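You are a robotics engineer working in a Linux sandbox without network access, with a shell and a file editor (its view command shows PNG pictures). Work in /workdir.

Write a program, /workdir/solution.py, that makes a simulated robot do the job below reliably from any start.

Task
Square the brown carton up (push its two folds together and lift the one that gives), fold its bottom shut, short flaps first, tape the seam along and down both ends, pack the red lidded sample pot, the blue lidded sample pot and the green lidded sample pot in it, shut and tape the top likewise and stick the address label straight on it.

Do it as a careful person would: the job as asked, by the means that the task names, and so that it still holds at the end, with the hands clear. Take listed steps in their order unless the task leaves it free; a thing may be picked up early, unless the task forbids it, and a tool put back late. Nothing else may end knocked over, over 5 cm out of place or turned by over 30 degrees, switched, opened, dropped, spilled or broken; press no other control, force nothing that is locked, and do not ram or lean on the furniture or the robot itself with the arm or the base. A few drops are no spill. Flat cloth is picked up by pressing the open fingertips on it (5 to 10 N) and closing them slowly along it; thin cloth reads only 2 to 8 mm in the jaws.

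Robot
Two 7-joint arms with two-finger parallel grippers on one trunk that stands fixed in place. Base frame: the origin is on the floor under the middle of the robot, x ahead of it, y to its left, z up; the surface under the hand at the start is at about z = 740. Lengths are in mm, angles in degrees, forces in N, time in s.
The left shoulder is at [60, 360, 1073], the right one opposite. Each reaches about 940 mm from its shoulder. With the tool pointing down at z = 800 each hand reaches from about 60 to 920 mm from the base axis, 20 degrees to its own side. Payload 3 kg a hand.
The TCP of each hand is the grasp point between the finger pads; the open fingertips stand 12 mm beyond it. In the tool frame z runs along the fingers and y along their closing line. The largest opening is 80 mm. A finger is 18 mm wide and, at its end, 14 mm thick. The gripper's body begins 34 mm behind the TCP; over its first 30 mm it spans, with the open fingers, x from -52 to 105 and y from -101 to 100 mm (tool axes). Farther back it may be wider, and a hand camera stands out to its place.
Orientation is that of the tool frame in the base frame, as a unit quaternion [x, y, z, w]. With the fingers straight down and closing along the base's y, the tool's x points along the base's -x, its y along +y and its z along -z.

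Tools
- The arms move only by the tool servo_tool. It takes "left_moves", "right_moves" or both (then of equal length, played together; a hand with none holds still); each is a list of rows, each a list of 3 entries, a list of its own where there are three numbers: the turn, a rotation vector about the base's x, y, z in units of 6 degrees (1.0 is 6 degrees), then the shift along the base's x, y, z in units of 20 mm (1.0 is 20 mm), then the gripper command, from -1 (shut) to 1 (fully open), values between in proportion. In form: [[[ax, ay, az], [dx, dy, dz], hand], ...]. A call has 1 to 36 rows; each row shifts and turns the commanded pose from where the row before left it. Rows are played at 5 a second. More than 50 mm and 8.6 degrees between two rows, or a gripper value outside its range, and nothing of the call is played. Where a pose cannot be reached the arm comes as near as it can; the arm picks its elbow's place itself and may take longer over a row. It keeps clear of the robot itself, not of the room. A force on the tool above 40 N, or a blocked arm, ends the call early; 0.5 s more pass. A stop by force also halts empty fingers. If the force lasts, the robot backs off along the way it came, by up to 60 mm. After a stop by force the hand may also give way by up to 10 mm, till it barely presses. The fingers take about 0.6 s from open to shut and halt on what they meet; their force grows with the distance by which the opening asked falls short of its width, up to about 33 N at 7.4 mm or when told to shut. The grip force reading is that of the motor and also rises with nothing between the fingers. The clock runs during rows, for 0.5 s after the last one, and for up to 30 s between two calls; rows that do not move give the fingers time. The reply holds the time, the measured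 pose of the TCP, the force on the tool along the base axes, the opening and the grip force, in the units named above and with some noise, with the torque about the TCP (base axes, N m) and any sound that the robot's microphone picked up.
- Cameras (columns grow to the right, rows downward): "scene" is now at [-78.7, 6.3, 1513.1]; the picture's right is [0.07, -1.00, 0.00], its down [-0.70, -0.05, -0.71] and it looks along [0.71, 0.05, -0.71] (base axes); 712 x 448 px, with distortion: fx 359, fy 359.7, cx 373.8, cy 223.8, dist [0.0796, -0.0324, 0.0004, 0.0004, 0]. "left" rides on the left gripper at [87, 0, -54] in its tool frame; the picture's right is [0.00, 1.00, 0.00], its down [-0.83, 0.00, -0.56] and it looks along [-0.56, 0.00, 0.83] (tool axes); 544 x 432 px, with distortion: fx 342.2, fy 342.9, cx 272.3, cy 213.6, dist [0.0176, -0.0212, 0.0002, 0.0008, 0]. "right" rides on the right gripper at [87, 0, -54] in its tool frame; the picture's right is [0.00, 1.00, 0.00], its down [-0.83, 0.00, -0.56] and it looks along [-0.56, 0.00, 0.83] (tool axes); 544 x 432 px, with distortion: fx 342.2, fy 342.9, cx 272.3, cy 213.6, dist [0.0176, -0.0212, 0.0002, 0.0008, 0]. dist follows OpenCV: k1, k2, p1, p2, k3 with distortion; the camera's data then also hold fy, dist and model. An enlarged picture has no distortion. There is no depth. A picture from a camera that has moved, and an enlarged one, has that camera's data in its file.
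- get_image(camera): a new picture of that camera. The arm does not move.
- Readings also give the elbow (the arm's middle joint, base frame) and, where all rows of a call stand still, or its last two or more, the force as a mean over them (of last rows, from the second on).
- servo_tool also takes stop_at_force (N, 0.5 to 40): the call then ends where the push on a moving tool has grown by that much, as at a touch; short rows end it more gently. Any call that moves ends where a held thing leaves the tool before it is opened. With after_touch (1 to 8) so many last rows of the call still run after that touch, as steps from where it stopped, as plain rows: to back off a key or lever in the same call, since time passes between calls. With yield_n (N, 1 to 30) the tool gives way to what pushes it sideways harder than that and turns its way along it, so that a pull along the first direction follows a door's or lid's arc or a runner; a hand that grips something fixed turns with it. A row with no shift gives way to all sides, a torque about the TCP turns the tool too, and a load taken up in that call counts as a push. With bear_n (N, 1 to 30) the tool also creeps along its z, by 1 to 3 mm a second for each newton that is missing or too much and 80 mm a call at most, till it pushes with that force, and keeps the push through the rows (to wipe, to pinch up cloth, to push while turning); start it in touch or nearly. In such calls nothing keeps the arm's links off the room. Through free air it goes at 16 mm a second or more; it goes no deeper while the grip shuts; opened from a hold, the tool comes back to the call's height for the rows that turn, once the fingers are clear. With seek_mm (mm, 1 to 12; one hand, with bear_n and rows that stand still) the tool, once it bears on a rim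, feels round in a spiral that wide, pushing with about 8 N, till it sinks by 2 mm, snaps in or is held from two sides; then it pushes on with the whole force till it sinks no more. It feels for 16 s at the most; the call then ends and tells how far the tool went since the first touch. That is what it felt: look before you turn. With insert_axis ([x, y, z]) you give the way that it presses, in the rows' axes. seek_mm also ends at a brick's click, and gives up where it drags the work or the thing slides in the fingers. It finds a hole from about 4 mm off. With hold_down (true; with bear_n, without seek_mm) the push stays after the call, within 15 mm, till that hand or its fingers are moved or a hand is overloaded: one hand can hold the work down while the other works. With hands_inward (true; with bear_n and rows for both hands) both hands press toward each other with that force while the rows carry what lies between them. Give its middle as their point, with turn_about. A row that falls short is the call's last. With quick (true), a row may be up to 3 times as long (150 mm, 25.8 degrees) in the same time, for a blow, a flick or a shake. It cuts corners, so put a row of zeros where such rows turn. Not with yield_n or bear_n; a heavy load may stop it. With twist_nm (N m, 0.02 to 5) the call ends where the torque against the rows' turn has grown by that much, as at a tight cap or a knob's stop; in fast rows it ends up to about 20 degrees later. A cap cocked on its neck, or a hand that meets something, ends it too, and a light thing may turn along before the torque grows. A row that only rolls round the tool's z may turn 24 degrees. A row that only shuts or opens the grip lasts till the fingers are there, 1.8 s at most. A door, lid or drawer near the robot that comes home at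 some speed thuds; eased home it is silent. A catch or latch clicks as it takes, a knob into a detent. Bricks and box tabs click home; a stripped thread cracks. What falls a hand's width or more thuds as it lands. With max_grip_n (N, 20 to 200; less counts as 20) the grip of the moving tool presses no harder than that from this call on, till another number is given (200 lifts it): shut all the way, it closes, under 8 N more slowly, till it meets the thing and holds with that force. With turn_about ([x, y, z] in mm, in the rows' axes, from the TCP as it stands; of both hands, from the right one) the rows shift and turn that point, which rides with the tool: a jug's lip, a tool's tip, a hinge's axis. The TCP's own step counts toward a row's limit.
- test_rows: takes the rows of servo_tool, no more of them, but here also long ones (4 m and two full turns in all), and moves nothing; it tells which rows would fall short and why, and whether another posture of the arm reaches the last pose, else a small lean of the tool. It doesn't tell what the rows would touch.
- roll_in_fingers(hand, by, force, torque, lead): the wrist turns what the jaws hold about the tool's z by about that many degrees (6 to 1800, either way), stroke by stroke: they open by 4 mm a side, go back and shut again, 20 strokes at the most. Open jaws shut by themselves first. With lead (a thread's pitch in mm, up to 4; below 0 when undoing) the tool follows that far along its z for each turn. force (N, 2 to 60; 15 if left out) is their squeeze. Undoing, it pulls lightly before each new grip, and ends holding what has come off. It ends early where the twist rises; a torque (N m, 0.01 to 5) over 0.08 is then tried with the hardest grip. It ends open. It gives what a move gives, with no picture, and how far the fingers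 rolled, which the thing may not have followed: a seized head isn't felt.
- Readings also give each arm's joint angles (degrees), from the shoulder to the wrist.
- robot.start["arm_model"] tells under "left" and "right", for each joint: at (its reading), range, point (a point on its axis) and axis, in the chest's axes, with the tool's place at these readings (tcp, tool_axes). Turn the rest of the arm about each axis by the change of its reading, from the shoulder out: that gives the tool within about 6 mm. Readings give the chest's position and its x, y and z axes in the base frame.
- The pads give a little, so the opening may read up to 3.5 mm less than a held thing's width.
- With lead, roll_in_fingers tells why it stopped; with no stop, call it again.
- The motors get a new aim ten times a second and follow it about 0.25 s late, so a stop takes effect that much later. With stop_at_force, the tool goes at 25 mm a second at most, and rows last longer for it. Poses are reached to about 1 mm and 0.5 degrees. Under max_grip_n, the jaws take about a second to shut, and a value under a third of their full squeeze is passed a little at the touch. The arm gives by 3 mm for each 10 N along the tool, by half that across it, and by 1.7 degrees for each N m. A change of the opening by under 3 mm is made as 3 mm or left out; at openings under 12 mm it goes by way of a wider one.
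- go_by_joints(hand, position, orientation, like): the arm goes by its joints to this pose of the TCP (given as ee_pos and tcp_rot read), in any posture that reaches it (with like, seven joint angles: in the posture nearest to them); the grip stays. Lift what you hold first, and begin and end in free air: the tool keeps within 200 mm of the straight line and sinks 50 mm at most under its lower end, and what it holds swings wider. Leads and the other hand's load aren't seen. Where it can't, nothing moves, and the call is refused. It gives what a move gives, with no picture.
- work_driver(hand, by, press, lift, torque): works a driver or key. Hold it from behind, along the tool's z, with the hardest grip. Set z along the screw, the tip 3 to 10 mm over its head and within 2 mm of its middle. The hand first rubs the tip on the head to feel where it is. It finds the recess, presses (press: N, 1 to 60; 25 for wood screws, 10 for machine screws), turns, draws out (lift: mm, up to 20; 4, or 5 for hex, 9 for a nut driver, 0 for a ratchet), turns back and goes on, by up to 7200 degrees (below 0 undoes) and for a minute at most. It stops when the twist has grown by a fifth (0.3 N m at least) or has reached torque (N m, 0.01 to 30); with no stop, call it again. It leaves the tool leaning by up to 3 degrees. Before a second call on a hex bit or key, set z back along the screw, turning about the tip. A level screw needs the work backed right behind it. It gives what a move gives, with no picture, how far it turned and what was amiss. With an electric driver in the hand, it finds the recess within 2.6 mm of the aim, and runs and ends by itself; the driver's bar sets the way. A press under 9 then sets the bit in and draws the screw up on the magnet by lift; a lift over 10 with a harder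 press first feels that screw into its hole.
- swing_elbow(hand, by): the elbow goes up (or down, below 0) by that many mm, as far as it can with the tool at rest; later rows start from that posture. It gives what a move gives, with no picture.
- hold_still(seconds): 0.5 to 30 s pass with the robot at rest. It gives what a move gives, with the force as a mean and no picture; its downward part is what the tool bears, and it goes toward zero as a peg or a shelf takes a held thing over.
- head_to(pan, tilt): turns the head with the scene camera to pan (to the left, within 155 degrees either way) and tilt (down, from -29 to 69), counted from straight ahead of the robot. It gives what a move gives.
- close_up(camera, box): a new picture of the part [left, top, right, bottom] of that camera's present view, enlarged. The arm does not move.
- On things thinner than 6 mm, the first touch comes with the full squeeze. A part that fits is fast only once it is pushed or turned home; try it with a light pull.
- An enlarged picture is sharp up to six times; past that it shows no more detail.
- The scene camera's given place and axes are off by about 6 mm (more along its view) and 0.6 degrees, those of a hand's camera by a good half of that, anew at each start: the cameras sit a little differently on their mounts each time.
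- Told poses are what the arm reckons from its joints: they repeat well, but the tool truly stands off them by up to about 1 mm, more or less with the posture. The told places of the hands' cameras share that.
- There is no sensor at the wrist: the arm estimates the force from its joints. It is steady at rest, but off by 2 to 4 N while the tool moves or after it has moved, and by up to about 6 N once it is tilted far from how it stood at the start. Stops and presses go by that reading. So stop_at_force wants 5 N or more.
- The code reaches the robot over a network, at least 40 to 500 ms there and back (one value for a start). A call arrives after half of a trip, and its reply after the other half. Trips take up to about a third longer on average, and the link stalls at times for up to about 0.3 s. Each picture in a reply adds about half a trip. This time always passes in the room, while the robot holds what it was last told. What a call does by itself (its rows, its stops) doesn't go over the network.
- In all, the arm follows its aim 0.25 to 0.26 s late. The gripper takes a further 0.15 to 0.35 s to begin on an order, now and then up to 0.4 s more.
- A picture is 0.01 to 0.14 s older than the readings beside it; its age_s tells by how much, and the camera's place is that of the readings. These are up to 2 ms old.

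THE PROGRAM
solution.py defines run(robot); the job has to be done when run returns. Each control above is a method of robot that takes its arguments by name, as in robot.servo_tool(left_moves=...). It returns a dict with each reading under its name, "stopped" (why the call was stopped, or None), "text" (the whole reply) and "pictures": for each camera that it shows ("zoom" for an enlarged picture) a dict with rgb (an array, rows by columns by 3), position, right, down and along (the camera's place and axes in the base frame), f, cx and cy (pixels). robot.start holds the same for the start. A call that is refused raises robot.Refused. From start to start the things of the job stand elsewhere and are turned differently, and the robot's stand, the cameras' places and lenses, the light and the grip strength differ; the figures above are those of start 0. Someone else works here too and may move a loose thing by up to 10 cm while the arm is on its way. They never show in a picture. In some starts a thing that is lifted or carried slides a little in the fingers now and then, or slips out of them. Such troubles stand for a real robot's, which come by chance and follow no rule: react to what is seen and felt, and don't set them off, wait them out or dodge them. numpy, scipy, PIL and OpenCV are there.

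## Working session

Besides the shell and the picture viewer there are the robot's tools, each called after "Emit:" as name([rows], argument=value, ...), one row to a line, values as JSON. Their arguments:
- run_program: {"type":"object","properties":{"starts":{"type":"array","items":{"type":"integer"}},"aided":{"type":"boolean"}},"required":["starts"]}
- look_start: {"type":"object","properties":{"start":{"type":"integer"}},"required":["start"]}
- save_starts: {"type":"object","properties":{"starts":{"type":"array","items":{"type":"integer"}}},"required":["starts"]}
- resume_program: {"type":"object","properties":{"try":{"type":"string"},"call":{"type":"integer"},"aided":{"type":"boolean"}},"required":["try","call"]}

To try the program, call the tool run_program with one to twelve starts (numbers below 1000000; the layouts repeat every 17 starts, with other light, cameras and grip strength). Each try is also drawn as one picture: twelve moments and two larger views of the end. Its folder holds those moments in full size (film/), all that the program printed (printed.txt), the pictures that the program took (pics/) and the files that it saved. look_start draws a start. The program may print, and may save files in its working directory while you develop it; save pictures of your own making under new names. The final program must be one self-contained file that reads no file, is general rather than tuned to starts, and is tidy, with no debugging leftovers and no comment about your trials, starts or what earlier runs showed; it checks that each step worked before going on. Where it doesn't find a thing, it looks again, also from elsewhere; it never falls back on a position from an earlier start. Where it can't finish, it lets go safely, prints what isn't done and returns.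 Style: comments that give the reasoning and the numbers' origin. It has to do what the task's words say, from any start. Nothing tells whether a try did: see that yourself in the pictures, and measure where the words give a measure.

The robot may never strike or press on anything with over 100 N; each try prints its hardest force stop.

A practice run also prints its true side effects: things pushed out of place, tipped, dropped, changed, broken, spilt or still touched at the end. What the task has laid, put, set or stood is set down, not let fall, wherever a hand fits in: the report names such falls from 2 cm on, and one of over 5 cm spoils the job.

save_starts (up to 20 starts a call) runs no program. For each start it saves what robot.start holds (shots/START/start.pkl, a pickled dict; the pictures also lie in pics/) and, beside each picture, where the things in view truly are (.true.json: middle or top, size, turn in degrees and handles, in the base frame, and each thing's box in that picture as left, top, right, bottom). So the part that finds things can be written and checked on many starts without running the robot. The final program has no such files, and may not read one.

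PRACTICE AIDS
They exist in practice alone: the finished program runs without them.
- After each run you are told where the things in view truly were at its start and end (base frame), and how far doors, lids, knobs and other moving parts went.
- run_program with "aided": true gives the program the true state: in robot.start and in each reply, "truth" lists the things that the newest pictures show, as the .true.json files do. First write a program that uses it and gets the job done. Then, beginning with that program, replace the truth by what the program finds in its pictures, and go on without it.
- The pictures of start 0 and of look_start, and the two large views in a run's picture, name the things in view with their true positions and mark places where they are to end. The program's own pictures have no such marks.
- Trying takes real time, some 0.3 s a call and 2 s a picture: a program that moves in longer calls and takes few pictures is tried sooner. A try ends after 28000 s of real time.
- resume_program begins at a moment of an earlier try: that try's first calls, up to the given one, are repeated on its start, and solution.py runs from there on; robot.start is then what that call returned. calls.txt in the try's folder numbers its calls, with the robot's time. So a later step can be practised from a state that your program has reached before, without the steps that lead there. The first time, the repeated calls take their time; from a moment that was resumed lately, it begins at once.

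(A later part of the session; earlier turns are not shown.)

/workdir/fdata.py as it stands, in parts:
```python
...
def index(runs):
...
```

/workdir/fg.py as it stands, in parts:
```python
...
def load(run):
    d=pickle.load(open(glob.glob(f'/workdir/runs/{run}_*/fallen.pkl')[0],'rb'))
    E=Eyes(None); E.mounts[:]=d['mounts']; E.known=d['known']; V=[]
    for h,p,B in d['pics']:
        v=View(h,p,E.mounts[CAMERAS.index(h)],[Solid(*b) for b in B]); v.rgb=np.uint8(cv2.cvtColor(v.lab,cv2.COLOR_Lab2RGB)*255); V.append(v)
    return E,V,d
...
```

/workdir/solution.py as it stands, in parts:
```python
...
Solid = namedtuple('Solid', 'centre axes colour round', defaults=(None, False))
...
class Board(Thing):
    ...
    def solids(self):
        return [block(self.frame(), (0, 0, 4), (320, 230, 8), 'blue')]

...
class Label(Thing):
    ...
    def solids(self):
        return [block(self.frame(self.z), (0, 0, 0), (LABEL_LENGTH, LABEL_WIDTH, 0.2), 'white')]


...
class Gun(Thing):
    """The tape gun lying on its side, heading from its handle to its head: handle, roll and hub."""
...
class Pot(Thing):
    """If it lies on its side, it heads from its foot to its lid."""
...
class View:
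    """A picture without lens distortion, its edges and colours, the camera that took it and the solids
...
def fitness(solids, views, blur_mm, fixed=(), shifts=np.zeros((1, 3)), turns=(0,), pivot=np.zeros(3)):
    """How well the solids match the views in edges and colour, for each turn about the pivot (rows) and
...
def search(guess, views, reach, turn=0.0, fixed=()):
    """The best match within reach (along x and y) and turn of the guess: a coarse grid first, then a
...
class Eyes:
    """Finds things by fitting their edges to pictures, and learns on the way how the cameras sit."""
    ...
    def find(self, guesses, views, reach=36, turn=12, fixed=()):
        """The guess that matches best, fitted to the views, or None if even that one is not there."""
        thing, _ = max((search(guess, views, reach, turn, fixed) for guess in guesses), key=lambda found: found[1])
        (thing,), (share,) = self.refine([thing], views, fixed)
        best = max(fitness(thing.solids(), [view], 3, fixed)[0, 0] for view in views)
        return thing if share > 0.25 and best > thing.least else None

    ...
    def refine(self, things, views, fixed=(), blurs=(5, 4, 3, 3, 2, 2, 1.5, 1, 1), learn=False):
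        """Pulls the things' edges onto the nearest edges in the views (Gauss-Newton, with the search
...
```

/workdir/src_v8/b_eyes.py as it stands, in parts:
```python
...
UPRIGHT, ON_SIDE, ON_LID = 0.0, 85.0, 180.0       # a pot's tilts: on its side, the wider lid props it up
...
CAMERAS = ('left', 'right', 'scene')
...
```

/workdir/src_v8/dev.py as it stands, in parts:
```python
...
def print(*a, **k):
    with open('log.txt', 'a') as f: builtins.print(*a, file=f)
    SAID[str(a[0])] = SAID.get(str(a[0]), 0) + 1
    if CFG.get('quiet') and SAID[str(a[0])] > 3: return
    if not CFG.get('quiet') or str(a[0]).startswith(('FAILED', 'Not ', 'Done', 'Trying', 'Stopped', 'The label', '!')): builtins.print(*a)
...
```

View /workdir/v/m.png

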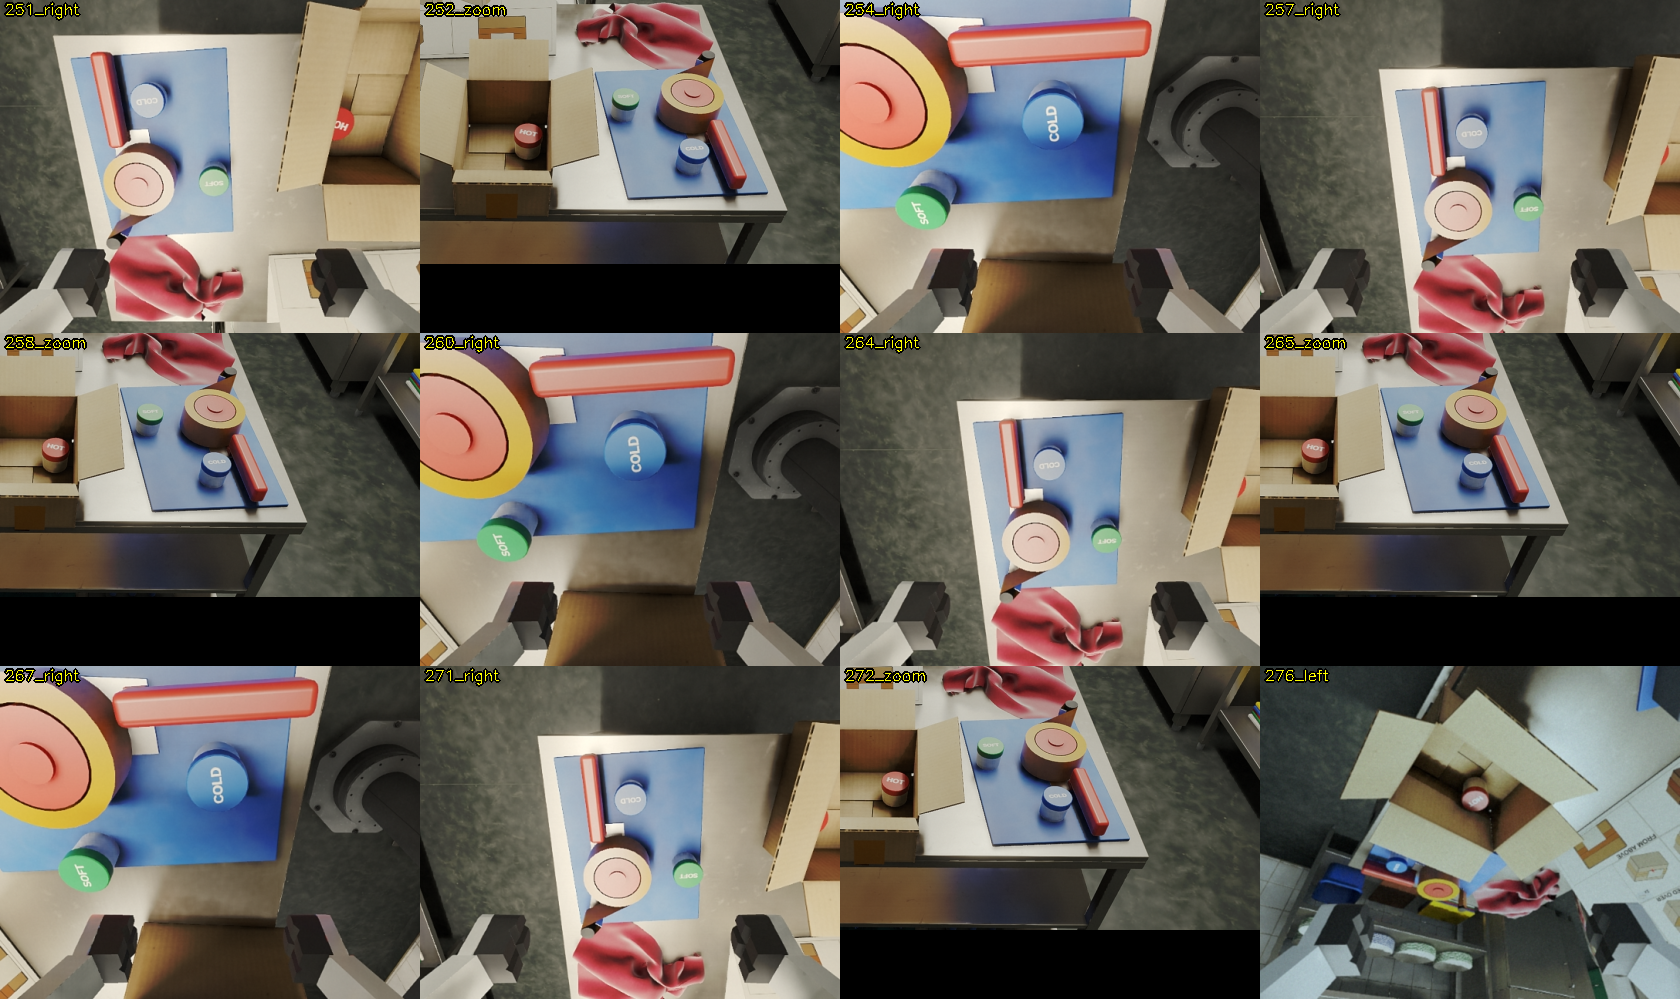

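```bash
cd /workdir && cat src/b_eyes.py
```

```text
# ------------------------------------------------------------------------------------------ shapes
# The sizes of the things are those that fit their pictures; only their places change from job to job.

# A box or, if round, a cylinder about its third axis. The axes are half extents, as columns.
Solid = namedtuple('Solid', 'centre axes colour round', defaults=(None, False))


def block(frame, centre, size, colour=None, round=False):
    return Solid(frame.point(*centre), frame.R * vec(*size) / 2, colour, round)


def rod(start, end, radius):
    along = (end - start) / 2
    across = unit(np.cross(along, vec(1, 1, 0.1)))
    return Solid(start + along, np.column_stack([across * radius, np.cross(unit(along), across) * radius, along]),
                 round=True)


@dataclass
class Thing:
    """Something that stands on the table. Its freedoms are the fields that pictures have to tell, and it
    counts as seen if it reaches the least fitness in one of them (see fitness(): about 1 at best)."""
    x: float
    y: float
    yaw: float = 0.0

    freedoms = ('x', 'y', 'yaw')
    least = 0.7

    def frame(self, z=TABLE):
        return Frame((self.x, self.y, z), self.yaw)

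    def apart(self, other):
        """How far it lies from the other, counting a degree as a millimetre."""
        return np.linalg.norm([self.x - other.x, self.y - other.y, self.yaw - other.yaw])


class Board(Thing):
    """The blue board under the pots and the tape gun."""

    name = 'board'

    def solids(self):
        return [block(self.frame(), (0, 0, 4), (320, 230, 8), 'blue')]

    def bears(self, thing):
        x, y, _ = self.frame().local(thing.frame().origin)
        return abs(x) < 160 and abs(y) < 115


@dataclass
class Label(Thing):
    """The address label, heading from its bar code to its first line."""
    z: float = FEEDER_TOP

    name = 'label'

    def solids(self):
        return [block(self.frame(self.z), (0, 0, 0), (LABEL_LENGTH, LABEL_WIDTH, 0.2), 'white')]


@dataclass
class Tape(Thing):
    """A strip of tape, as far as it lies on the seam."""
    z: float = TABLE

    name = 'tape'
    freedoms = ('y', 'yaw')
    least = 0.53        # brown on brown, so only its edges count: one of them alone reaches about 0.35

    def solids(self):
        return [block(self.frame(self.z), (0, 0, 0), (LENGTH + 2 * CARD, TAPE_WIDTH, 0.2))]


class Feeder(Thing):
    """The label's feeder on its board, placed by the label that juts out of it."""

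    name = 'label feeder'

    def label(self):
        return Label(self.x, self.y, self.yaw)

    def solids(self):
        frame = self.frame(BOARD_TOP)
        return self.label().solids() + [block(frame, (37, 0, 37), (108, 117, 74)),
                                        block(frame, (16.5, 0, -4), (179, 150, 8), 'blue')]


@dataclass
class Gun(Thing):
    """The tape gun lying on its side, heading from its handle to its head: handle, roll and hub."""
    foot: float = BOARD_TOP

    name = 'tape gun'
    least = 0.57        # from near by, part of it is outside the picture
    width = 21.8        # of the handle

    def solids(self):
        frame = self.frame(self.foot + HANDLE_HEIGHT)
        return [block(frame, (5.5, 0, 0), (129, 21, 31), 'red'),
                block(frame, (130, 27, 1), (108, 108, 50), round=True),
                block(frame, (130, 27, 26), (75.6, 75.6, 0.2), 'red', round=True)]


UPRIGHT, ON_SIDE, ON_LID = 0.0, 85.0, 180.0       # a pot's tilts: on its side, the wider lid props it up


@dataclass
class Pot(Thing):
    """If it lies on its side, it heads from its foot to its lid."""
    colour: str = ''
    foot: float = BOARD_TOP
    tilt: float = UPRIGHT

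    @property
    def least(self):
        """More than its edges alone can reach, so the colours have to be right too. Fallen over, it shows less lid."""
        return 0.82 if self.tilt == UPRIGHT else 0.74

    @property
    def name(self):
        return self.colour + ' pot'

    @property
    def freedoms(self):
        return ('x', 'y', 'yaw') if self.tilt == ON_SIDE else ('x', 'y')

    @property
    def width(self):
        """Where the fingers take it from above."""
        return 41.2 if self.tilt == ON_LID else 47.2

    def solids(self):
        frame = self.frame(self.foot + POT_HEIGHT / 2 + (self.tilt == ON_SIDE))     # lying, it is 1 mm higher
        frame.R = frame.R @ rot(Y, self.tilt)
        return [block(frame, (0, 0, 16), (47.2, 47.2, 11.5), self.colour, round=True),
                block(frame, (0, 0, -5.5), (41.2, 41.2, 32), None if self.tilt == UPRIGHT else 'white', round=True)]


FLAPS = ('far', 'near', 'left', 'right')
FLAT, SHUT = 2.0, 90.0


@dataclass
class Carton(Thing):
    """Placed by the middle of the face that it rests on and the heading of its length (on end: of its axis)."""
    rests_on: str = 'side'   # 'side' (a long wall), 'flaps' (bottom up), 'end' (a short wall) or 'bottom'
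    shear: float = 90.0      # angle between its long and short walls
    far: float = 0.0         # the four upper flaps, named for yaw 0: 0 stands straight, below 0 leans out
    near: float = 0.0
    left: float = 0.0
    right: float = 0.0

    name = 'carton'
    least = 0.5         # many of its edges are brown on brown

    def middle(self):
        if self.rests_on == 'side':
            return self.frame().point(WIDTH * cosd(self.shear) / 2, 0, WIDTH * sind(self.shear) / 2)
        return self.frame(CREASE_Z.get(self.rests_on, TABLE + 160) - 20).origin

    @property
    def freedoms(self):
        shear = ('shear',) if self.shear != FLAT else ()
        flaps = FLAPS if self.rests_on in CREASE_Z else ()
        return ('x', 'y', 'yaw') + shear + tuple(name for name in flaps if getattr(self, name) != SHUT)

    def solids(self):
        """Three panels for each wall in turn (right, far, left, near): the wall, its upper and its lower flap."""
        across = WIDTH * vec(cosd(self.shear), sind(self.shear), 0)
        corners = np.array([-X * LENGTH / 2, X * LENGTH / 2, X * LENGTH / 2 + across, -X * LENGTH / 2 + across])
        if self.rests_on == 'side':
            axes, height = np.column_stack([X, Z, -Y]), CARD
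        elif self.rests_on == 'end':
            corners, axes, height = corners - across / 2, rot(Y, 90), LENGTH / 2 + CARD
        else:
            corners, axes, height = corners - across / 2, np.eye(3), CREASE_Z[self.rests_on] - LONG_CREASE - TABLE
        lower = SHUT if self.rests_on == 'bottom' else 0
        panels = []
        for index, upper in enumerate((self.right, self.far, self.left, self.near)):
            along = (corners[(index + 1) % 4] - corners[index]) / 2
            out = np.cross(unit(along), Z)
            middle = corners[index] + along + out * CARD / 2
            crease, spare = ((LONG_CREASE, 1), (SHORT_CREASE, -1))[index % 2]
            panels.append((middle, along, out, Z * crease))
            for end, angle in ((1, upper), (-1, lower)):
                reach = (end * Z * cosd(angle) - out * sind(angle)) * (FLAP + 1) / 2
                panels.append((middle + end * crease * Z + reach, along + unit(along) * spare,
                               unit(np.cross(reach, along)), reach))
        frame = self.frame(TABLE + height)
        R = frame.R @ axes
        return [Solid(frame.origin + R @ middle, R @ np.column_stack([along, normal * CARD / 2, up]), 'brown')
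                for middle, along, normal, up in panels]


@dataclass
class Held(Thing):
    """A thing that was taken at the pose grip and is now carried at the pose hand. Between flat pads it
    can only slide along the tool's x and z (here x and y) and turn about their closing line (yaw)."""
    thing: Thing = None
    grip: Pose = None
    hand: Pose = None

    def solids(self):
        R = self.hand.R @ rot(Y, self.yaw) @ self.grip.R.T
        origin = self.place_of(np.zeros(3))
        return [solid._replace(centre=origin + R @ (solid.centre - self.grip.p), axes=R @ solid.axes)
                for solid in self.thing.solids()]

    def place_of(self, point):
        """Where a point of the thing is now, given in the tool's axes as it was taken."""
        return self.hand.p + self.hand.R @ (vec(self.x, 0, self.y) + rot(Y, self.yaw) @ point)

    def correct(self, pose):
        """The pose that brings the thing where the given one would have, had it not slid."""
        R = pose.R @ rot(Y, -self.yaw)
        return Pose(pose.p - R @ vec(self.x, 0, self.y), R, pose.gap)


def arm_solids(arms, hand):
    """The arm, as far as it blocks a view: fingers, gripper, camera, wrist, forearm and upper arm."""
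    p, R, elbow = arms.place(hand), arms.attitude(hand), vec(*arms.read[hand + '_elbow'])
    boxes = [((0, side * (arms.gap(hand) / 2 + 12), -11), (13, 14, 25)) for side in (-1, 1)]
    boxes += [((0, 0, -68), (34, 106, 36)), ((26, 0, -64), (82, 24, 22))]
    wrist = p - 210 * R[:, 2]
    return ([Solid(p + R @ vec(*centre), R * vec(*half)) for centre, half in boxes]
            + [rod(p - 100 * R[:, 2], p - 290 * R[:, 2], 58), rod(wrist, elbow, 100),
               rod(elbow, vec(60, 360 * SIDE[hand], 1073), 90)])


def hidden(points, eye, solids):
    """Which of the points a solid hides from the eye. Solids are shrunk by 0.3 mm to spare their own edges."""
    found = np.zeros(len(points), bool)
    for solid in solids:
        sizes = np.linalg.norm(solid.axes, axis=0)
        inverse = np.linalg.inv(solid.axes * np.maximum(sizes - 0.3, 0.01) / sizes).T
        start, ray = (points - solid.centre) @ inverse, (eye - points) @ inverse + 1e-9
        enter, leave = np.sort([(-1 - start) / ray, (1 - start) / ray], axis=0)
        if solid.round:
            a, b, c = ((p[:, :2] * q[:, :2]).sum(1) for p, q in ((ray, ray), (start, ray), (start, start)))
            root = np.sqrt(np.maximum(b * b - a * (c - 1), 0))
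            enter[:, 0], leave[:, 0] = (-b - root) / a, (-b + root) / a
        found |= np.maximum(enter.max(1), 0) < np.minimum(leave.min(1), 1)
    return found


class Marks:
    """Points on a shape's edges (with their directions) or faces, which follow the shape as it changes."""

    def __init__(self, solids, spacing, faces=False):
        marks = []
        for index, solid in enumerate(solids):
            counts = np.round(2 * np.linalg.norm(solid.axes, axis=0) / spacing).astype(int)
            for at, way in (self._on_faces if faces else self._on_edges)(solid, counts):
                marks.append((index, at, way))
        self.index, self.at, self.way = (np.array(column) for column in zip(*marks))

    @staticmethod
    def _spread(count):
        return (np.arange(count) + 0.5) / count * 2 - 1 if count else ()

    def _on_edges(self, solid, counts):
        if solid.round:
            for angle, z in product(180 * self._spread(3 * counts[0]), (-1, 1)):
                yield (cosd(angle), sind(angle), z), (-sind(angle), cosd(angle), 0)
            return
        for axis in range(3):
            for a, b, c in product(self._spread(counts[axis]), (-1, 1), (-1, 1)):
                yield np.roll((a, b, c), axis), np.eye(3)[axis]

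    def _on_faces(self, solid, counts):
        for axis in (2,) if solid.round else range(3):
            for a, b, c in product((-1, 1), *(self._spread(counts[(axis + k) % 3]) for k in (1, 2))):
                if not solid.round or np.hypot(b, c) < 0.95:
                    yield np.roll((a, b, c), axis), X
        if solid.round and counts[2] and unit(solid.axes[:, 2]) @ Z < 0.5:      # fallen over, so its side counts too
            for angle in 180 * self._spread(6 * counts[0]):
                yield (cosd(angle), sind(angle), 0), X

    def on(self, solids):
        centres, axes = (np.array([solid[k] for solid in solids])[self.index] for k in (0, 1))
        ways = np.einsum('nij,nj->ni', axes, self.way)
        return centres + np.einsum('nij,nj->ni', axes, self.at), ways / np.linalg.norm(ways, axis=1)[:, None]


# ---------------------------------------------------------------------------------------- pictures

# Hue, its allowed spread and least chroma in CIE Lab; wide, since light and colour cast vary and lids glare.
COLOURS = {'brown': (90, 30, 11), 'blue': (268, 40, 5), 'red': (35, 35, 7), 'green': (145, 32, 7)}
CAMERAS = ('left', 'right', 'scene')
UNMOVED = 8.0       # two sightings of a thing at rest differ by less: the stated errors of two hand cameras


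class View:
    """A picture without lens distortion, its edges and colours, the camera that took it and the solids
    that stood in its way."""

    BINS = 8

    def __init__(self, camera, picture, mount, blocks):
        self.camera, self.mount, self.blocks = camera, mount, blocks
        self.eye = np.array(picture['position'], float)
        self.axes = np.array([picture[name] for name in ('right', 'down', 'along')], float)
        self.focal = vec(picture['f'], picture.get('fy') or picture['f'])
        self.centre = vec(picture['cx'], picture['cy'])
        rgb = np.ascontiguousarray(picture['rgb'], np.uint8)
        if picture.get('dist') is not None:
            lens = np.array([[self.focal[0], 0, self.centre[0]], [0, self.focal[1], self.centre[1]], [0, 0, 1]])
            rgb = cv2.undistort(rgb, lens, np.array(picture['dist'], float))
        self.size = vec(*rgb.shape[1::-1])
        if camera in SIDE:      # a hand's own fingertips show from 0.28 focal lengths below the centre
            self.size[1] = self.centre[1] + 0.28 * self.focal[1]
        self.lab = cv2.GaussianBlur(cv2.cvtColor(rgb.astype(np.float32) / 255, cv2.COLOR_RGB2Lab), (0, 0), 0.8)
        dx, dy = (cv2.Sobel(self.lab, cv2.CV_32F, *order, scale=1 / 8) for order in ((1, 0), (0, 1)))
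        # Products of the colour gradients: they give the contrast across any direction.
        self.slopes = cv2.GaussianBlur(np.dstack([(dx * dx).sum(2), (dx * dy).sum(2), (dy * dy).sum(2)]), (0, 0), 0.6)
        # Most of a picture is plain, so a low quantile of the contrast measures its grain.
        self.grain = max(np.sqrt(np.percentile(self.slopes[..., 0] + self.slopes[..., 2], 25)), 0.3)

    def local(self, points):
        """Points in the camera's axes, corrected for how it sits on its mount."""
        seen = (points - self.eye) @ self.axes.T - self.mount[:3]
        return seen - np.cross(np.radians(self.mount[3:]), seen)

    def pixels(self, seen):
        return self.centre + self.focal * seen[..., :2] / np.maximum(seen[..., 2:], 1)

    def project(self, points):
        return self.pixels(self.local(points))

    def scale(self, point):
        """Pixels a millimetre at that point."""
        return self.focal[0] / np.linalg.norm(point - self.eye)

    def normals(self, points, ways):
        along = self.project(points + ways) - self.project(points)
        return along[:, ::-1] * (1, -1) / (np.linalg.norm(along, axis=1)[:, None] + 1e-9)

    def layers(self, points, ways):
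        """Which layer of the edge map holds edges that run those ways."""
        u, v = self.normals(points, ways).T
        return np.round(np.arctan2(v, u) / np.pi * self.BINS).astype(int) % self.BINS

    def inside(self, pixels):
        u, v = pixels[..., 0], pixels[..., 1]
        return (u > 5) & (v > 5) & (u < self.size[0] - 6) & (v < self.size[1] - 6)

    def shows(self, points, solids):
        shown = self.inside(self.project(points))
        shown[shown] = ~hidden(points[shown], self.eye, solids + self.blocks)
        return shown

    @cached_property
    def edge_distances(self):
        """For each direction, how far a pixel is from the nearest such edge."""
        xx, xy, yy = cv2.split(self.slopes)
        angle, contrast = np.arctan2(2 * xy, xx - yy) / 2, np.sqrt(xx + yy) / self.grain * 20
        dx, dy = (np.int16(contrast * part) for part in (np.cos(angle), np.sin(angle)))
        edges = cv2.Canny(dx, dy, 40, 70, L2gradient=True) > 0
        others = (~edges | (abs(nearest(np.degrees(angle), way, 180) - way) > 20)
                  for way in np.arange(self.BINS) * 180 / self.BINS)
        return [np.float16(cv2.distanceTransform(np.uint8(other), cv2.DIST_L2, 3)) for other in others]

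    def edge_map(self, blur):
        """For each direction, how much nearer a pixel is to such an edge than its surroundings are."""
        return self._edge_map(int(np.clip(round(blur), 1, 16)))

    @lru_cache(maxsize=8)       # a map takes about 4 MB, so only the latest ones are kept
    def _edge_map(self, blur):
        near = (np.exp(-0.5 * (np.minimum(np.float32(d), 5 * blur) / blur) ** 2) for d in self.edge_distances)
        return np.array([np.float16(m - 0.7 * cv2.blur(m, (8 * blur + 9,) * 2)) for m in near])

    @lru_cache(maxsize=8)
    def colour_map(self, colour):
        """From 0 to 1, how much each pixel has that colour."""
        light, a, b = cv2.split(self.lab)
        chroma = np.hypot(a, b)
        if colour == 'white':
            return np.clip((light - 50) / 15, 0, 1) * np.clip((16 - chroma) / 6, 0, 1)
        hue, spread, least = COLOURS[colour]
        off = abs(nearest(np.degrees(np.arctan2(b, a)), hue, 360) - hue)
        return np.clip((spread - off) / 10, 0, 1) * np.clip((chroma - least) / 6, 0, 1)

    def in_hue(self, points, colour):
        """How many of the points show in the very hue of that colour: shaded card comes within 20 degrees of red."""
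        u, v = (self.project(points).T + 0.5).astype(int)
        (hue, spread, _), (_, a, b) = COLOURS[colour], self.lab[v, u].T
        off = abs(nearest(np.degrees(np.arctan2(b, a)), hue, 360) - hue)
        return ((off < spread - 20) & (np.hypot(a, b) > 14)).sum()

    def edges_near(self, pixels, normals, blur):
        """How far along its normal each pixel is from an edge that runs its way, and how sure that is."""
        reach = int(2.5 * blur + 2)
        shifts = np.arange(-reach, reach + 1)
        at = np.float32(pixels[:, None] + shifts[:, None] * normals[:, None])
        xx, xy, yy = np.moveaxis(cv2.remap(self.slopes, at[..., 0], at[..., 1], cv2.INTER_LINEAR), 2, 0)
        u, v = normals[:, :1], normals[:, 1:]
        across = np.maximum(u * u * xx + 2 * u * v * xy + v * v * yy, 0)
        contrast = np.sqrt(across) / self.grain
        before, here, after = contrast[:, :-2], contrast[:, 1:-1], contrast[:, 2:]
        peak = (here > before) & (here >= after)
        offsets = shifts[1:-1] + peak * (after - before) / (2 * np.maximum(2 * here - before - after, 1e-6))
        aligned = (across / (xx + yy + 1e-9))[:, 1:-1] ** 6
        weights = peak * aligned * here ** 2 / (here ** 2 + 9) * np.exp(-0.5 * (offsets / blur) ** 2)
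        total = weights.sum(1)
        return (weights * offsets).sum(1) / (total + 1e-9), np.minimum(total, 1)


def fitness(solids, views, blur_mm, fixed=(), shifts=np.zeros((1, 3)), turns=(0,), pivot=np.zeros(3)):
    """How well the solids match the views in edges and colour, for each turn about the pivot (rows) and
    each shift (columns). The fixed solids only hide them."""
    size = max(np.linalg.norm(solid.axes) for solid in solids)
    edges, faces = Marks(solids, size / 6), Marks(solids, size / 4, faces=True)
    colours = np.array([solid.colour or '' for solid in solids])[faces.index]
    score = np.zeros((len(turns), len(shifts)))
    for view in views:
        moved = np.float32(view.local(pivot + shifts) - view.local(pivot))[:, None]
        for marks in (edges, faces):
            points, ways = marks.on(solids)
            shown = ~hidden(points, view.eye, solids + list(fixed))
            if marks is faces:
                shown &= colours != ''
            if not shown.any():
                continue
            if marks is faces:
                names, layer = np.unique(colours[shown], return_inverse=True)
                maps = np.array([view.colour_map(name) for name in names]) * 0.4
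            else:
                maps = view.edge_map(blur_mm * view.scale(solids[0].centre))
            for row, turn in enumerate(turns):
                R = rot(Z, turn)
                turned = (points[shown] - pivot) @ R.T + pivot
                if marks is edges:
                    layer = view.layers(turned, ways[shown] @ R.T)
                pixels = view.pixels(np.float32(view.local(turned)) + moved)
                inside = view.inside(pixels)
                u, v = np.moveaxis((pixels * inside[..., None] + 0.5).astype(np.int32), 2, 0)
                score[row] += (maps[layer, v, u] * inside).mean(1, dtype=np.float32)
    return score / len(views)


def search(guess, views, reach, turn=0.0, fixed=()):
    """The best match within reach (along x and y) and turn of the guess: a coarse grid first, then a
    fine one round each of its three best places. Returns the thing and its fitness."""
    def tried(thing, reach, turn, step):
        xs, ys = (np.arange(-int(r / step), int(r / step) + 1) * step for r in np.broadcast_to(reach, 2))
        shifts = np.array(list(product(xs, ys, [0])))
        turns = steps(-turn, turn, step / 2) if turn and 'yaw' in thing.freedoms else [0.0]
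        score = fitness(thing.solids(), views, 0.8 * step, fixed, shifts, turns, thing.frame().origin)
        while True:
            row, column = np.unravel_index(score.argmax(), score.shape)
            dx, dy, _ = shifts[column]
            yield replace(thing, x=thing.x + dx, y=thing.y + dy, yaw=thing.yaw + turns[row]), score.max()
            score[:, np.linalg.norm(shifts - shifts[column], axis=1) < 2.5 * step] = -1

    step = 6.0 if isinstance(guess, Pot) else 12.0
    coarse = tried(guess, reach, turn, step)
    return max((next(tried(next(coarse)[0], step, min(turn, step / 2), step / 4)) for _ in range(3)),
               key=lambda found: found[1])


def flap_angle(carton, name, views):
    """The angle at which that flap makes the whole carton match best. Each 8 mm of edge in a picture counts
    once, for or against: else a shut flap, whose edges all lie on others, would match even where it is not."""
    marks, stretch = Marks(carton.solids(), 4), 8

    def match(angle):
        solids = replace(carton, **{name: angle}).solids()
        points, ways = marks.on(solids)
        # An edge of the tape can pass for the flap's rim, so the expected angle has a start of about that length.
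        length = 260 * np.exp(-((angle - getattr(carton, name)) / 20) ** 2)
        for view in views:
            shown, scale = view.shows(points, solids), view.scale(carton.middle())
            pixels, layer = view.project(points[shown]), view.layers(points[shown], ways[shown])
            u, v = (pixels.T + 0.5).astype(int)
            _, cell, sharing = np.unique(np.column_stack([pixels // (stretch * scale), layer]), axis=0,
                                         return_inverse=True, return_counts=True)
            # The map reads about 0.8 on an edge and 0 off it.
            length += stretch * ((view.edge_map(3 * scale)[layer, v, u] - 0.4) / sharing[cell.ravel()]).sum()
        return length

    return max(np.arange(-90, SHUT + 1, 6), key=match)


class Eyes:
    """Finds things by fitting their edges to pictures, and learns on the way how the cameras sit."""

    def __init__(self, arms):
        self.arms, self.scene = arms, None
        self.mounts = np.zeros((len(CAMERAS), 6))
        # The stated errors of the cameras' places and axes, as an information matrix.
        errors = np.array([[3, 3, 4, .3, .3, .3]] * 2 + [[5, 5, 9, .5, .5, .5]])
        self.known = np.diag(errors.ravel() ** -2.0)

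    def view(self, camera, picture):
        blocks = [solid for hand in SIDE if hand != camera for solid in arm_solids(self.arms, hand)]
        return View(camera, picture, self.mounts[CAMERAS.index(camera)], blocks)

    def take(self, hands, target=None, size=230):
        """New views from those hands and, given a target, the scene camera's close-up of size mm round it."""
        robot = self.arms.robot
        views = [self.view(hand, robot.get_image(camera=hand)['pictures'][hand]) for hand in hands]
        if target is not None:
            scene = self.scene = self.scene or self.view('scene', robot.get_image(camera='scene')['pictures']['scene'])
            centre, half = scene.project(target), size * scene.focal / scene.local(target)[2] * (1, 0.75)
            box = np.clip([centre - half, centre + half], 0, scene.size).astype(int).ravel().tolist()
            views.append(self.view('scene', robot.close_up(camera='scene', box=box)['pictures']['zoom']))
        return views

    def align(self, things, view):
        """Turns a camera on its mount till the things lie in its view roughly where they are known to be. The
        scene camera's stated errors come to 20 mm on the table; from so far, refine() can catch wrong edges."""
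        solids, pivot = [solid for thing in things for solid in thing.solids()], things[0].frame().origin
        shifts = np.array(list(product(steps(-60, 60, 4), steps(-60, 60, 4), [0])))
        shift = shifts[fitness(solids, [view], 6, shifts=shifts, pivot=pivot).argmax()]
        turn = np.cross(unit(view.local(pivot + shift)), unit(view.local(pivot)))
        self.mounts[CAMERAS.index(view.camera), 3:] += np.degrees(turn)

    def find(self, guesses, views, reach=36, turn=12, fixed=()):
        """The guess that matches best, fitted to the views, or None if even that one is not there."""
        thing, _ = max((search(guess, views, reach, turn, fixed) for guess in guesses), key=lambda found: found[1])
        (thing,), (share,) = self.refine([thing], views, fixed)
        best = max(fitness(thing.solids(), [view], 3, fixed)[0, 0] for view in views)
        return thing if share > 0.25 and best > thing.least else None

    def still_there(self, thing, views, fixed=()):
        """Whether the thing is where it was, from views that may show only a part of it."""
        (seen,), (share,) = self.refine([thing], views, fixed)
        return share > 0.3 and seen.apart(thing) < UNMOVED

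    def in_hand(self, held, views, xs, ys):
        """How a carried thing sits in the fingers, given the slides it may have made, or None if it is gone."""
        slides = product(xs, ys, range(-24, 25, 6))
        guesses = sorted((replace(held, x=x, y=y, yaw=yaw) for x, y, yaw in slides),
                         key=lambda guess: fitness(guess.solids(), views, 5)[0, 0])
        fits = [self.refine([guess], views, blurs=(8, 6, 5, 4, 3, 2, 2, 1.5, 1)) for guess in guesses[-5:]]
        likely = {share: held for (held,), (share,) in fits if share > 0.3 and held.x < max(xs) + 3}
        return likely[max(likely)] if likely else None

    def refine(self, things, views, fixed=(), blurs=(5, 4, 3, 3, 2, 2, 1.5, 1, 1), learn=False):
        """Pulls the things' edges onto the nearest edges in the views (Gauss-Newton, with the search
        narrowing). Returns the things and the share of each one's edges that were found."""
        things = list(things)
        free = [(index, name) for index, thing in enumerate(things) for name in thing.freedoms]
        size = len(free) + self.mounts.size
        mounts = self.mounts.copy()
        marks = [Marks(thing.solids(), 9 if isinstance(thing, Carton) else 4) for thing in things]
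        for blur in blurs:
            shapes = [thing.solids() for thing in things]
            normal, pull = np.zeros((size, size)), np.zeros(size)
            found, sought = np.zeros(len(things)), np.zeros(len(things))
            for index, thing in enumerate(things):
                points, ways = marks[index].on(shapes[index])
                nudged = {column: marks[index].on(replace(thing, **{name: getattr(thing, name) + 0.1}).solids())[0]
                          for column, (owner, name) in enumerate(free) if owner == index}
                for view in views:
                    shown = view.shows(points, sum(shapes, list(fixed)))
                    if shown.sum() < 5:
                        continue
                    seen, normals = view.local(points[shown]), view.normals(points[shown], ways[shown])
                    pixels, scale = view.pixels(seen), max(1.0, view.focal[0] / 700)
                    offsets, weights = view.edges_near(pixels, normals, blur * scale)
                    changed = {column: view.local(others[shown]) for column, others in nudged.items()}
                    changes = [*np.eye(3), *(np.cross(np.radians(axis), seen) for axis in np.eye(3))]
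                    for column, change in enumerate(changes, len(free) + 6 * CAMERAS.index(view.camera)):
                        changed[column] = seen - 0.1 * change
                    slopes = np.zeros((len(pixels), size))
                    for column, others in changed.items():
                        slopes[:, column] = ((view.pixels(others) - pixels) * normals).sum(1) / 0.1
                    found[index] += weights.sum()
                    sought[index] += len(weights)
                    # Neighbouring marks err alike, so a view counts as no more than 25 readings good to a pixel.
                    weights = weights * min(0.3, 25 / len(weights)) / scale ** 2
                    normal += slopes.T @ (slopes * weights[:, None])
                    pull += slopes.T @ (offsets * weights)
            normal += np.diag([0.02] * len(free) + [0] * self.mounts.size)
            normal[len(free):, len(free):] += self.known
            pull[len(free):] -= self.known @ (self.mounts - mounts).ravel()
            step = np.linalg.solve(normal, pull)
            for (index, name), change in zip(free, step):
                things[index] = replace(things[index], **{name: getattr(things[index], name) + change})
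            self.mounts += step[len(free):].reshape(self.mounts.shape)
        if learn:
            self.known = np.linalg.inv(np.linalg.inv(normal)[len(free):, len(free):])
        else:
            self.mounts[:] = mounts
        return things, found / np.maximum(sought, 30)
```

```bash
cd /workdir && cat runs/158_start159/pics/254_right.json | head -c 900; echo; cat > t159.py <<'E'
import json,glob,os,sys,numpy as np,cv2
exec(open('/workdir/solution.py').read())
np.set_printoptions(precision=2,suppress=True)
def pic(p):
    d=json.load(open(p[:-4]+'.json')); d['rgb']=cv2.imread(p)[...,::-1]
    return d
class A: pass
e=Eyes(A())
others=Gun(597,-384,3).solids()+Pot(734,-235,colour='green').solids()
for n in (245,247,254,260,267,290,296,303,309,331,338):
    p='runs/158_start159/pics/%03d_right.png'%n
    d=pic(p); v=View('right',d,e.mounts[1],[])
    g=Pot(607,-328,colour='blue')
    t,s=search(g,[v],36,12,others); (t2,),(sh,)=e.refine([t],[v],others)
    f=fitness(t2.solids(),[v],3,others)[0,0]
    nocol=fitness([x._replace(colour=None) for x in t2.solids()],[v],3,others)[0,0]
    print(n,v.eye,'search %.1f %.1f %.2f'%(t.x,t.y,s),'refined %.1f %.1f share %.2f fit %.2f edges %.2f grain %.2f'%(t2.x,t2.y,sh,f,nocol,v.grain))
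E
python3 t159.py; grep -n "def view_pose" -A12 src/c_job.py
```

```text
{"position": [610.1, -414.2, 977.8], "right": [-1.0, -0.0014, -0.0005], "down": [-0.0015, 0.8266, 0.5628], "along": [-0.0003, 0.5628, -0.8266], "f": 342.2, "cx": 272.3, "cy": 213.6, "fy": 342.9, "dist": [0.0176, -0.0212, 0.0002, 0.0008, 0], "model": "radial", "age_s": 0.022}
245 [ 654.6 -307.   996.8] search 584.5 -286.0 0.45 refined 585.1 -286.7 share 0.04 fit 0.45 edges 0.05 grain 0.30
247 [ 655.2 -307.6  905.3] search 625.0 -292.0 0.96 refined 624.7 -292.7 share 0.76 fit 1.04 edges 0.73 grain 0.30
254 [ 610.1 -414.2  977.8] search 608.5 -326.5 0.99 refined 608.5 -325.7 share 0.66 fit 1.03 edges 0.67 grain 0.32
260 [ 611.6 -412.2  977. ] search 608.5 -325.0 0.96 refined 608.4 -325.6 share 0.66 fit 1.02 edges 0.67 grain 0.31
267 [ 612.6 -410.9  978.3] search 608.5 -326.5 0.96 refined 608.3 -325.5 share 0.65 fit 1.02 edges 0.67 grain 0.31
290 [ 653.5 -309.4  995.5] search 608.5 -326.5 0.67 refined 606.9 -326.8 share 0.80 fit 0.70 edges 0.60 grain 0.30
296 [ 609.1 -416.2  976.7] search 608.5 -326.5 0.98 refined 608.1 -325.7 share 0.68 fit 1.05 edges 0.67 grain 0.31
303 [ 610.8 -413.9  976.6] search 608.5 -326.5 0.96 refined 608.2 -325.9 share 0.64 fit 1.02 edges 0.67 grain 0.31
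309 [ 609.4 -412.8  977.2] search 608.5 -325.0 0.95 refined 608.2 -325.5 share 0.64 fit 1.04 edges 0.67 grain 0.30
331 [ 654.1 -309.   995.9] search 608.5 -326.5 0.69 refined 606.8 -326.9 share 0.80 fit 0.69 edges 0.60 grain 0.30
338 [ 609.4 -416.6  976.1] search 608.5 -326.5 1.02 refined 608.4 -325.9 share 0.68 fit 1.05 edges 0.69 grain 0.31
31:def view_pose(target, heading, tilt, distance):
32-    """The pose whose camera looks at the target along a heading, tilt degrees off the vertical. The part
33-    of the picture that the fingers leave free is centred 27 degrees off the tool's axis."""
34-    R = rot(Z, heading) @ rot(Y, 27 - tilt) @ DOWN
35-    return Pose(target - R @ (CAMERA_AT + distance * vec(-sind(27), 0, cosd(27))), R, 80.0)
36-
37-
38-class Job:
39-    """Every step starts from what was last seen and ends with a check, so a failed one can be done again."""
40-
41-    def __init__(self, robot):
42-        self.arms = Arms(robot)
43-        self.eyes = Eyes(self.arms)
```

```bash
cd /workdir && cat > t159b.py <<'E'
exec(open('/workdir/t159.py').read().split("for n in")[0])
def V(n,k): 
    cam='scene' if k=='zoom' else k
    return View(cam,pic('runs/158_start159/pics/%03d_%s.png'%(n,k)),e.mounts[CAMERAS.index(cam)],[])
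for name,views,reach in (('251+252',[V(251,'right'),V(252,'zoom')],60),('251',[V(251,'right')],60),('252',[V(252,'zoom')],60),('257',[V(257,'right')],60),('254',[V(254,'right')],36)):
  for tilt in (UPRIGHT,ON_SIDE,ON_LID):
    g=Pot(607,-328,colour='blue',tilt=tilt)
    t,s=search(g,views,reach,180,others); (t2,),(sh,)=e.refine([t],views,others)
    f=[fitness(t2.solids(),[v],3,others)[0,0] for v in views]
    nocol=[fitness([x._replace(colour=None) for x in t2.solids()],[v],3,others)[0,0] for v in views]
    print(name,tilt,'search %.2f'%s,'refined %.1f %.1f share %.2f'%(t2.x,t2.y,sh),'fit',np.array(f),'edges',np.array(nocol))
E
python3 t159b.py; sed -n 1,100p src/c_job.py; ls runs/*/fallen.pkl | wc -l; cat fev3.py | head -60
```

```text
251+252 0.0 search 0.46 refined 570.0 -305.4 share 0.16 fit [0.45 0.58] edges [0.09 0.18]
251+252 85.0 search 0.45 refined 585.1 -279.3 share 0.13 fit [0.45 0.48] edges [0.1  0.14]
251+252 180.0 search 0.54 refined 611.8 -329.2 share 0.34 fit [0.87 0.62] edges [0.47 0.35]
251 0.0 search 0.46 refined 570.1 -301.5 share 0.11 fit [0.45] edges [0.1]
251 85.0 search 0.57 refined 569.0 -292.2 share 0.15 fit [0.54] edges [0.17]
251 180.0 search 0.70 refined 611.6 -329.8 share 0.31 fit [0.87] edges [0.47]
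252 0.0 search 0.67 refined 610.4 -323.5 share 0.79 fit [0.56] edges [0.39]
252 85.0 search 0.53 refined 613.8 -290.7 share 0.16 fit [0.58] edges [0.25]
252 180.0 search 0.57 refined 645.3 -340.6 share 0.46 fit [0.71] edges [0.43]
257 0.0 search 0.55 refined 565.7 -314.0 share 0.16 fit [0.63] edges [0.23]
257 85.0 search 0.67 refined 567.2 -343.0 share 0.38 fit [0.74] edges [0.39]
257 180.0 search 0.77 refined 613.6 -326.6 share 0.40 fit [0.93] edges [0.53]
254 0.0 search 0.99 refined 608.5 -325.7 share 0.66 fit [1.03] edges [0.67]
254 85.0 search 0.50 refined 604.6 -318.9 share 0.15 fit [0.62] edges [0.33]
254 180.0 search 0.42 refined 608.9 -322.2 share 0.23 fit [0.56] edges [0.43]

# --------------------------------------------------------------------------------------------- job

PARK = {'left': Pose(vec(560, 380, 1080), DOWN, 80.0), 'right': Pose(vec(560, -330, 1080), DOWN, 80.0)}

# Postures (joint angles): at rest with the elbow up, and the left arm with its elbow out to the side.
AT_REST = (0, -8, 0, 127, 0, 62, 0)
ELBOW_OUT = (-70, 65, 68, 130, -115, 35, -10)

# Where the work is done, ahead of the robot: near enough for the gun to reach round the far end, and so
# near the table's edge that the hands stay clear of the leaflet behind and can get low at the near end.
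SQUARING_X, STATION_X, FINAL_X = 575.0, 605.0, 660.0

# Places (x, y) in the carton, then heading and tilt of the pot as it is set down and the lean of the
# fingers on it: chosen so that the wide gripper clears the walls, the open flaps and the earlier pots.
POT_SLOTS = {'red': (42, -38, -17.5, -22, 20), 'blue': (47, 22, 33.5, -21, 14), 'green': (-48, 0, -28, 17, 19)}
POT_GRIP = POT_HEIGHT + TIP - 10.5        # the TCP over the pot's foot: the fingertips reach 10.5 mm down the lid
CARTON_FLOOR, CARRY_Z = TABLE + 7.5, 980.0

# The gun is held this far ahead of the middle of its handle: as near to its weight as the roll lets the fingers.
GUN_GRIP = 62.0
ROLLER = vec(234.8 - GUN_GRIP, -33.1, 2.5)        # from there, in the gun's axes
TAPE_ASIDE = TAPE_WIDTH / 4                       # at most: half of what the tape should lap over each flap

# The leaflet shows the label beside the middle of the top; this far aside, it ends 5 mm inside the edge.
LABEL_ASIDE = 30.0

ALL_SHUT = dict.fromkeys(FLAPS, SHUT)


def view_pose(target, heading, tilt, distance):
    """The pose whose camera looks at the target along a heading, tilt degrees off the vertical. The part
    of the picture that the fingers leave free is centred 27 degrees off the tool's axis."""
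    R = rot(Z, heading) @ rot(Y, 27 - tilt) @ DOWN
    return Pose(target - R @ (CAMERA_AT + distance * vec(-sind(27), 0, cosd(27))), R, 80.0)


class Job:
    """Every step starts from what was last seen and ends with a check, so a failed one can be done again."""

    def __init__(self, robot):
        self.arms = Arms(robot)
        self.eyes = Eyes(self.arms)
        self.carton = self.expected = self.board = self.feeder = None
        self.loose = {}             # the gun and the pots that are not packed yet, by name
        self.homes = {}             # where those lay that have been taken and not put back
        self.gun = None             # how the tape gun sits in the right hand
        self.strip_laid = False     # a whole strip lies on the seam and waits to be checked
        self.station = None         # where the squared carton is worked on
        self.release = None         # how to put down what the hands carry just now

    def plan(self):
        return [('find the things', self.survey),
                ('square the carton', self.square),
                ('stand the carton bottom up', self.stand_up),
                ('fold the short bottom flaps', self.fold_bottom_ends),
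                ('turn the seam toward the robot', self.turn_lengthwise),
                ('shut and tape the bottom', self.seal),
                ('put the tape gun by', self.tidy_gun),
                ('turn the carton over', self.turn_over),
                ('open the top flaps', self.splay),
                ('pack the pots', self.pack),
                ('fold the short top flaps', self.fold_top_ends),
                ('shut and tape the top', self.seal),
                ('lay the label on', self.lay_label),
                ('press the label down', self.press_label),
                ('push the carton back from the edge', self.push_back),
                ('leave the tape gun in its place', self.tidy_gun)]

    def attempt(self, step, tries=3):
        for left in reversed(range(tries)):
            try:
                return step()
            except (Failed, self.arms.robot.Refused) as trouble:
                self.let_go()
                require(left, trouble)
                print(f'Trying again: {trouble}.')
                if self.station:
                    self.look(self.expected, flaps=FLAPS * 2)       # twice, as each flap hides parts of the others

    def let_go(self):
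        """Puts down what is carried and takes both hands clear. A stop on the way does not hinder the rest."""
        release, self.release = self.release, None
        for action in filter(None, (release, self.park)):
            for _ in range(2):
                with suppress(Failed, self.arms.robot.Refused):
                    action()
                    break

    # ---- getting about and looking

    def park(self, *hands):
        """Takes hands up and out to their own sides, and only there turns them back."""
        arms, hands = self.arms, hands or tuple(SIDE)
        paths = {}
        for hand in hands:
            p = arms.aim[hand].p
            up = vec(min(p[0], 720), p[1] + 30 * SIDE[hand], max(p[2], 1050))
            out = vec(PARK[hand].p[0], (up[1] + PARK[hand].p[1]) / 2, max(up[2], 1080))
            paths[hand] = [Pose(up), Pose(out), PARK[hand]]
18
import pickle,numpy as np
from collections import defaultdict
ANG=np.arange(-90,91,6); R=pickle.load(open('fres.pkl','rb')); G=defaultdict(list)
for run,who,n,res in R:
    for name,(t,M) in res.items():
        s=M[:,1]-.4*M[:,2]; t=min(t,90); kind='short' if name in('far','near') else 'long'
        for alt in (90,69,42,0,-57):
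            if abs(alt-t)>30 and t<80: G[(kind,'true %d'%(round(t/15)*15),'expected %d'%alt)].append(s[abs(ANG-t)<=10].max()-s[abs(ANG-alt)<=8].max())
for k,v in sorted(G.items()): print(k,len(v),round(min(v)),round(np.median(v)))
```

```bash
cd /workdir && cat > t159c.py <<'E'
import pickle,glob,sys
exec(open('/workdir/solution.py').read())
from multiprocessing import Pool
class A: pass
def one(f):
    out=[]
    for d in pickle.load(open(f,'rb')):
        if d['kind']!='find' or len(d['pics'])!=1 or d['pot'].get('tilt',0)==0 or d['reach']!=36: continue
        e=Eyes(A()); e.mounts[:]=d['mounts']; e.known=d['known']
        views=[View(c,p,e.mounts[CAMERAS.index(c)],[Solid(*b) for b in bl]) for c,p,bl in d['pics']]
        fixed=[Solid(*b) for b in d['fixed']]
        try: t=Pot(**d['pot'])
        except TypeError: continue
        a=e.find([t],views,fixed=fixed); b=e.find([t,replace(t,tilt=UPRIGHT)],views,fixed=fixed)
        s=[search(g,views,36,12,fixed)[1] for g in (t,replace(t,tilt=UPRIGHT))]
        out.append((f[5:18],t.colour,t.tilt,d['true'] and d['true'].get('tilt'),a and a.tilt,b and b.tilt,round(s[0],2),round(s[1],2)))
    return out
with Pool(6) as p:
    R=sum(p.map(one,sorted(glob.glob('runs/*/fallen.pkl'))),[])
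print(len(R),'changed',[r for r in R if r[4]!=r[5]])
print(sorted(R,key=lambda r:r[6]-r[7])[:12])
E
time python3 t159c.py
```

```text
multiprocessing.pool.RemoteTraceback: 
"""
Traceback (most recent call last):
  File "/workdir/t159c.py", line 8, in one
    if d['kind']!='find' or len(d['pics'])!=1 or d['pot'].get('tilt',0)==0 or d['reach']!=36: continue
       ~^^^^^^^^
KeyError: 'kind'
"""

The above exception was the direct cause of the following exception:

Traceback (most recent call last):
  File "/workdir/t159c.py", line 19, in <module>
    R=sum(p.map(one,sorted(glob.glob('runs/*/fallen.pkl'))),[])
          ~~~~~^^^^^^^^^^^^^^^^^^^^^^^^^^^^^^^^^^^^^^^^^^^^
KeyError: 'kind'

real	0m12.143s
user	0m21.741s
sys	0m0.341s
```

```bash
cd /workdir && sed -i "s/if d\['kind'\]!='find'/if d.get('kind')!='find'/" t159c.py && time python3 t159c.py
```

```text
multiprocessing.pool.RemoteTraceback: 
"""
Traceback (most recent call last):
  File "/workdir/t159c.py", line 8, in one
    if d.get('kind')!='find' or len(d['pics'])!=1 or d['pot'].get('tilt',0)==0 or d['reach']!=36: continue
       ^^^^^
AttributeError: 'str' object has no attribute 'get'
"""

The above exception was the direct cause of the following exception:

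Traceback (most recent call last):
  File "/workdir/t159c.py", line 19, in <module>
    R=sum(p.map(one,sorted(glob.glob('runs/*/fallen.pkl'))),[])
          ~~~~~^^^^^^^^^^^^^^^^^^^^^^^^^^^^^^^^^^^^^^^^^^^^
AttributeError: 'str' object has no attribute 'get'

real	0m11.929s
user	0m22.040s
sys	0m0.362s
```

```bash
cd /workdir && sed -i "s/if d.get('kind')!='find'/if not isinstance(d,dict) or d.get('kind')!='find'/" t159c.py && time python3 t159c.py
```

```text
40 changed []
[('145_start6/fa', 'blue', 85.0, 85, 85.0, 85.0, np.float64(0.85), np.float64(0.51)), ('146_start16/f', 'blue', 180.0, 180, 180.0, 180.0, np.float64(0.83), np.float64(0.48)), ('146_start16/f', 'blue', 180.0, 180, 180.0, 180.0, np.float64(0.86), np.float64(0.49)), ('146_start14/f', 'red', 180.0, 180, 180.0, 180.0, np.float64(0.75), np.float64(0.37)), ('144_start5/fa', 'red', 85.0, 85, 85.0, 85.0, np.float64(0.96), np.float64(0.57)), ('146_start10/f', 'green', 85.0, 85, 85.0, 85.0, np.float64(0.81), np.float64(0.41)), ('144_start4/fa', 'red', 180.0, 180, 180.0, 180.0, np.float64(0.74), np.float64(0.33)), ('144_start4/fa', 'red', 180.0, 180, 180.0, 180.0, np.float64(0.76), np.float64(0.35)), ('144_start9/fa', 'red', 180.0, 180, 180.0, 180.0, np.float64(0.78), np.float64(0.37)), ('145_start6/fa', 'blue', 85.0, 85, 85.0, 85.0, np.float64(0.98), np.float64(0.57)), ('146_start16/f', 'red', 85.0, 85, 85.0, 85.0, np.float64(0.73), np.float64(0.31)), ('146_start12/f', 'green', 180.0, 180, 180.0, 180.0, np.float64(0.8), np.float64(0.37))]
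real	0m12.338s
user	0m22.741s
sys	0m0.444s
```

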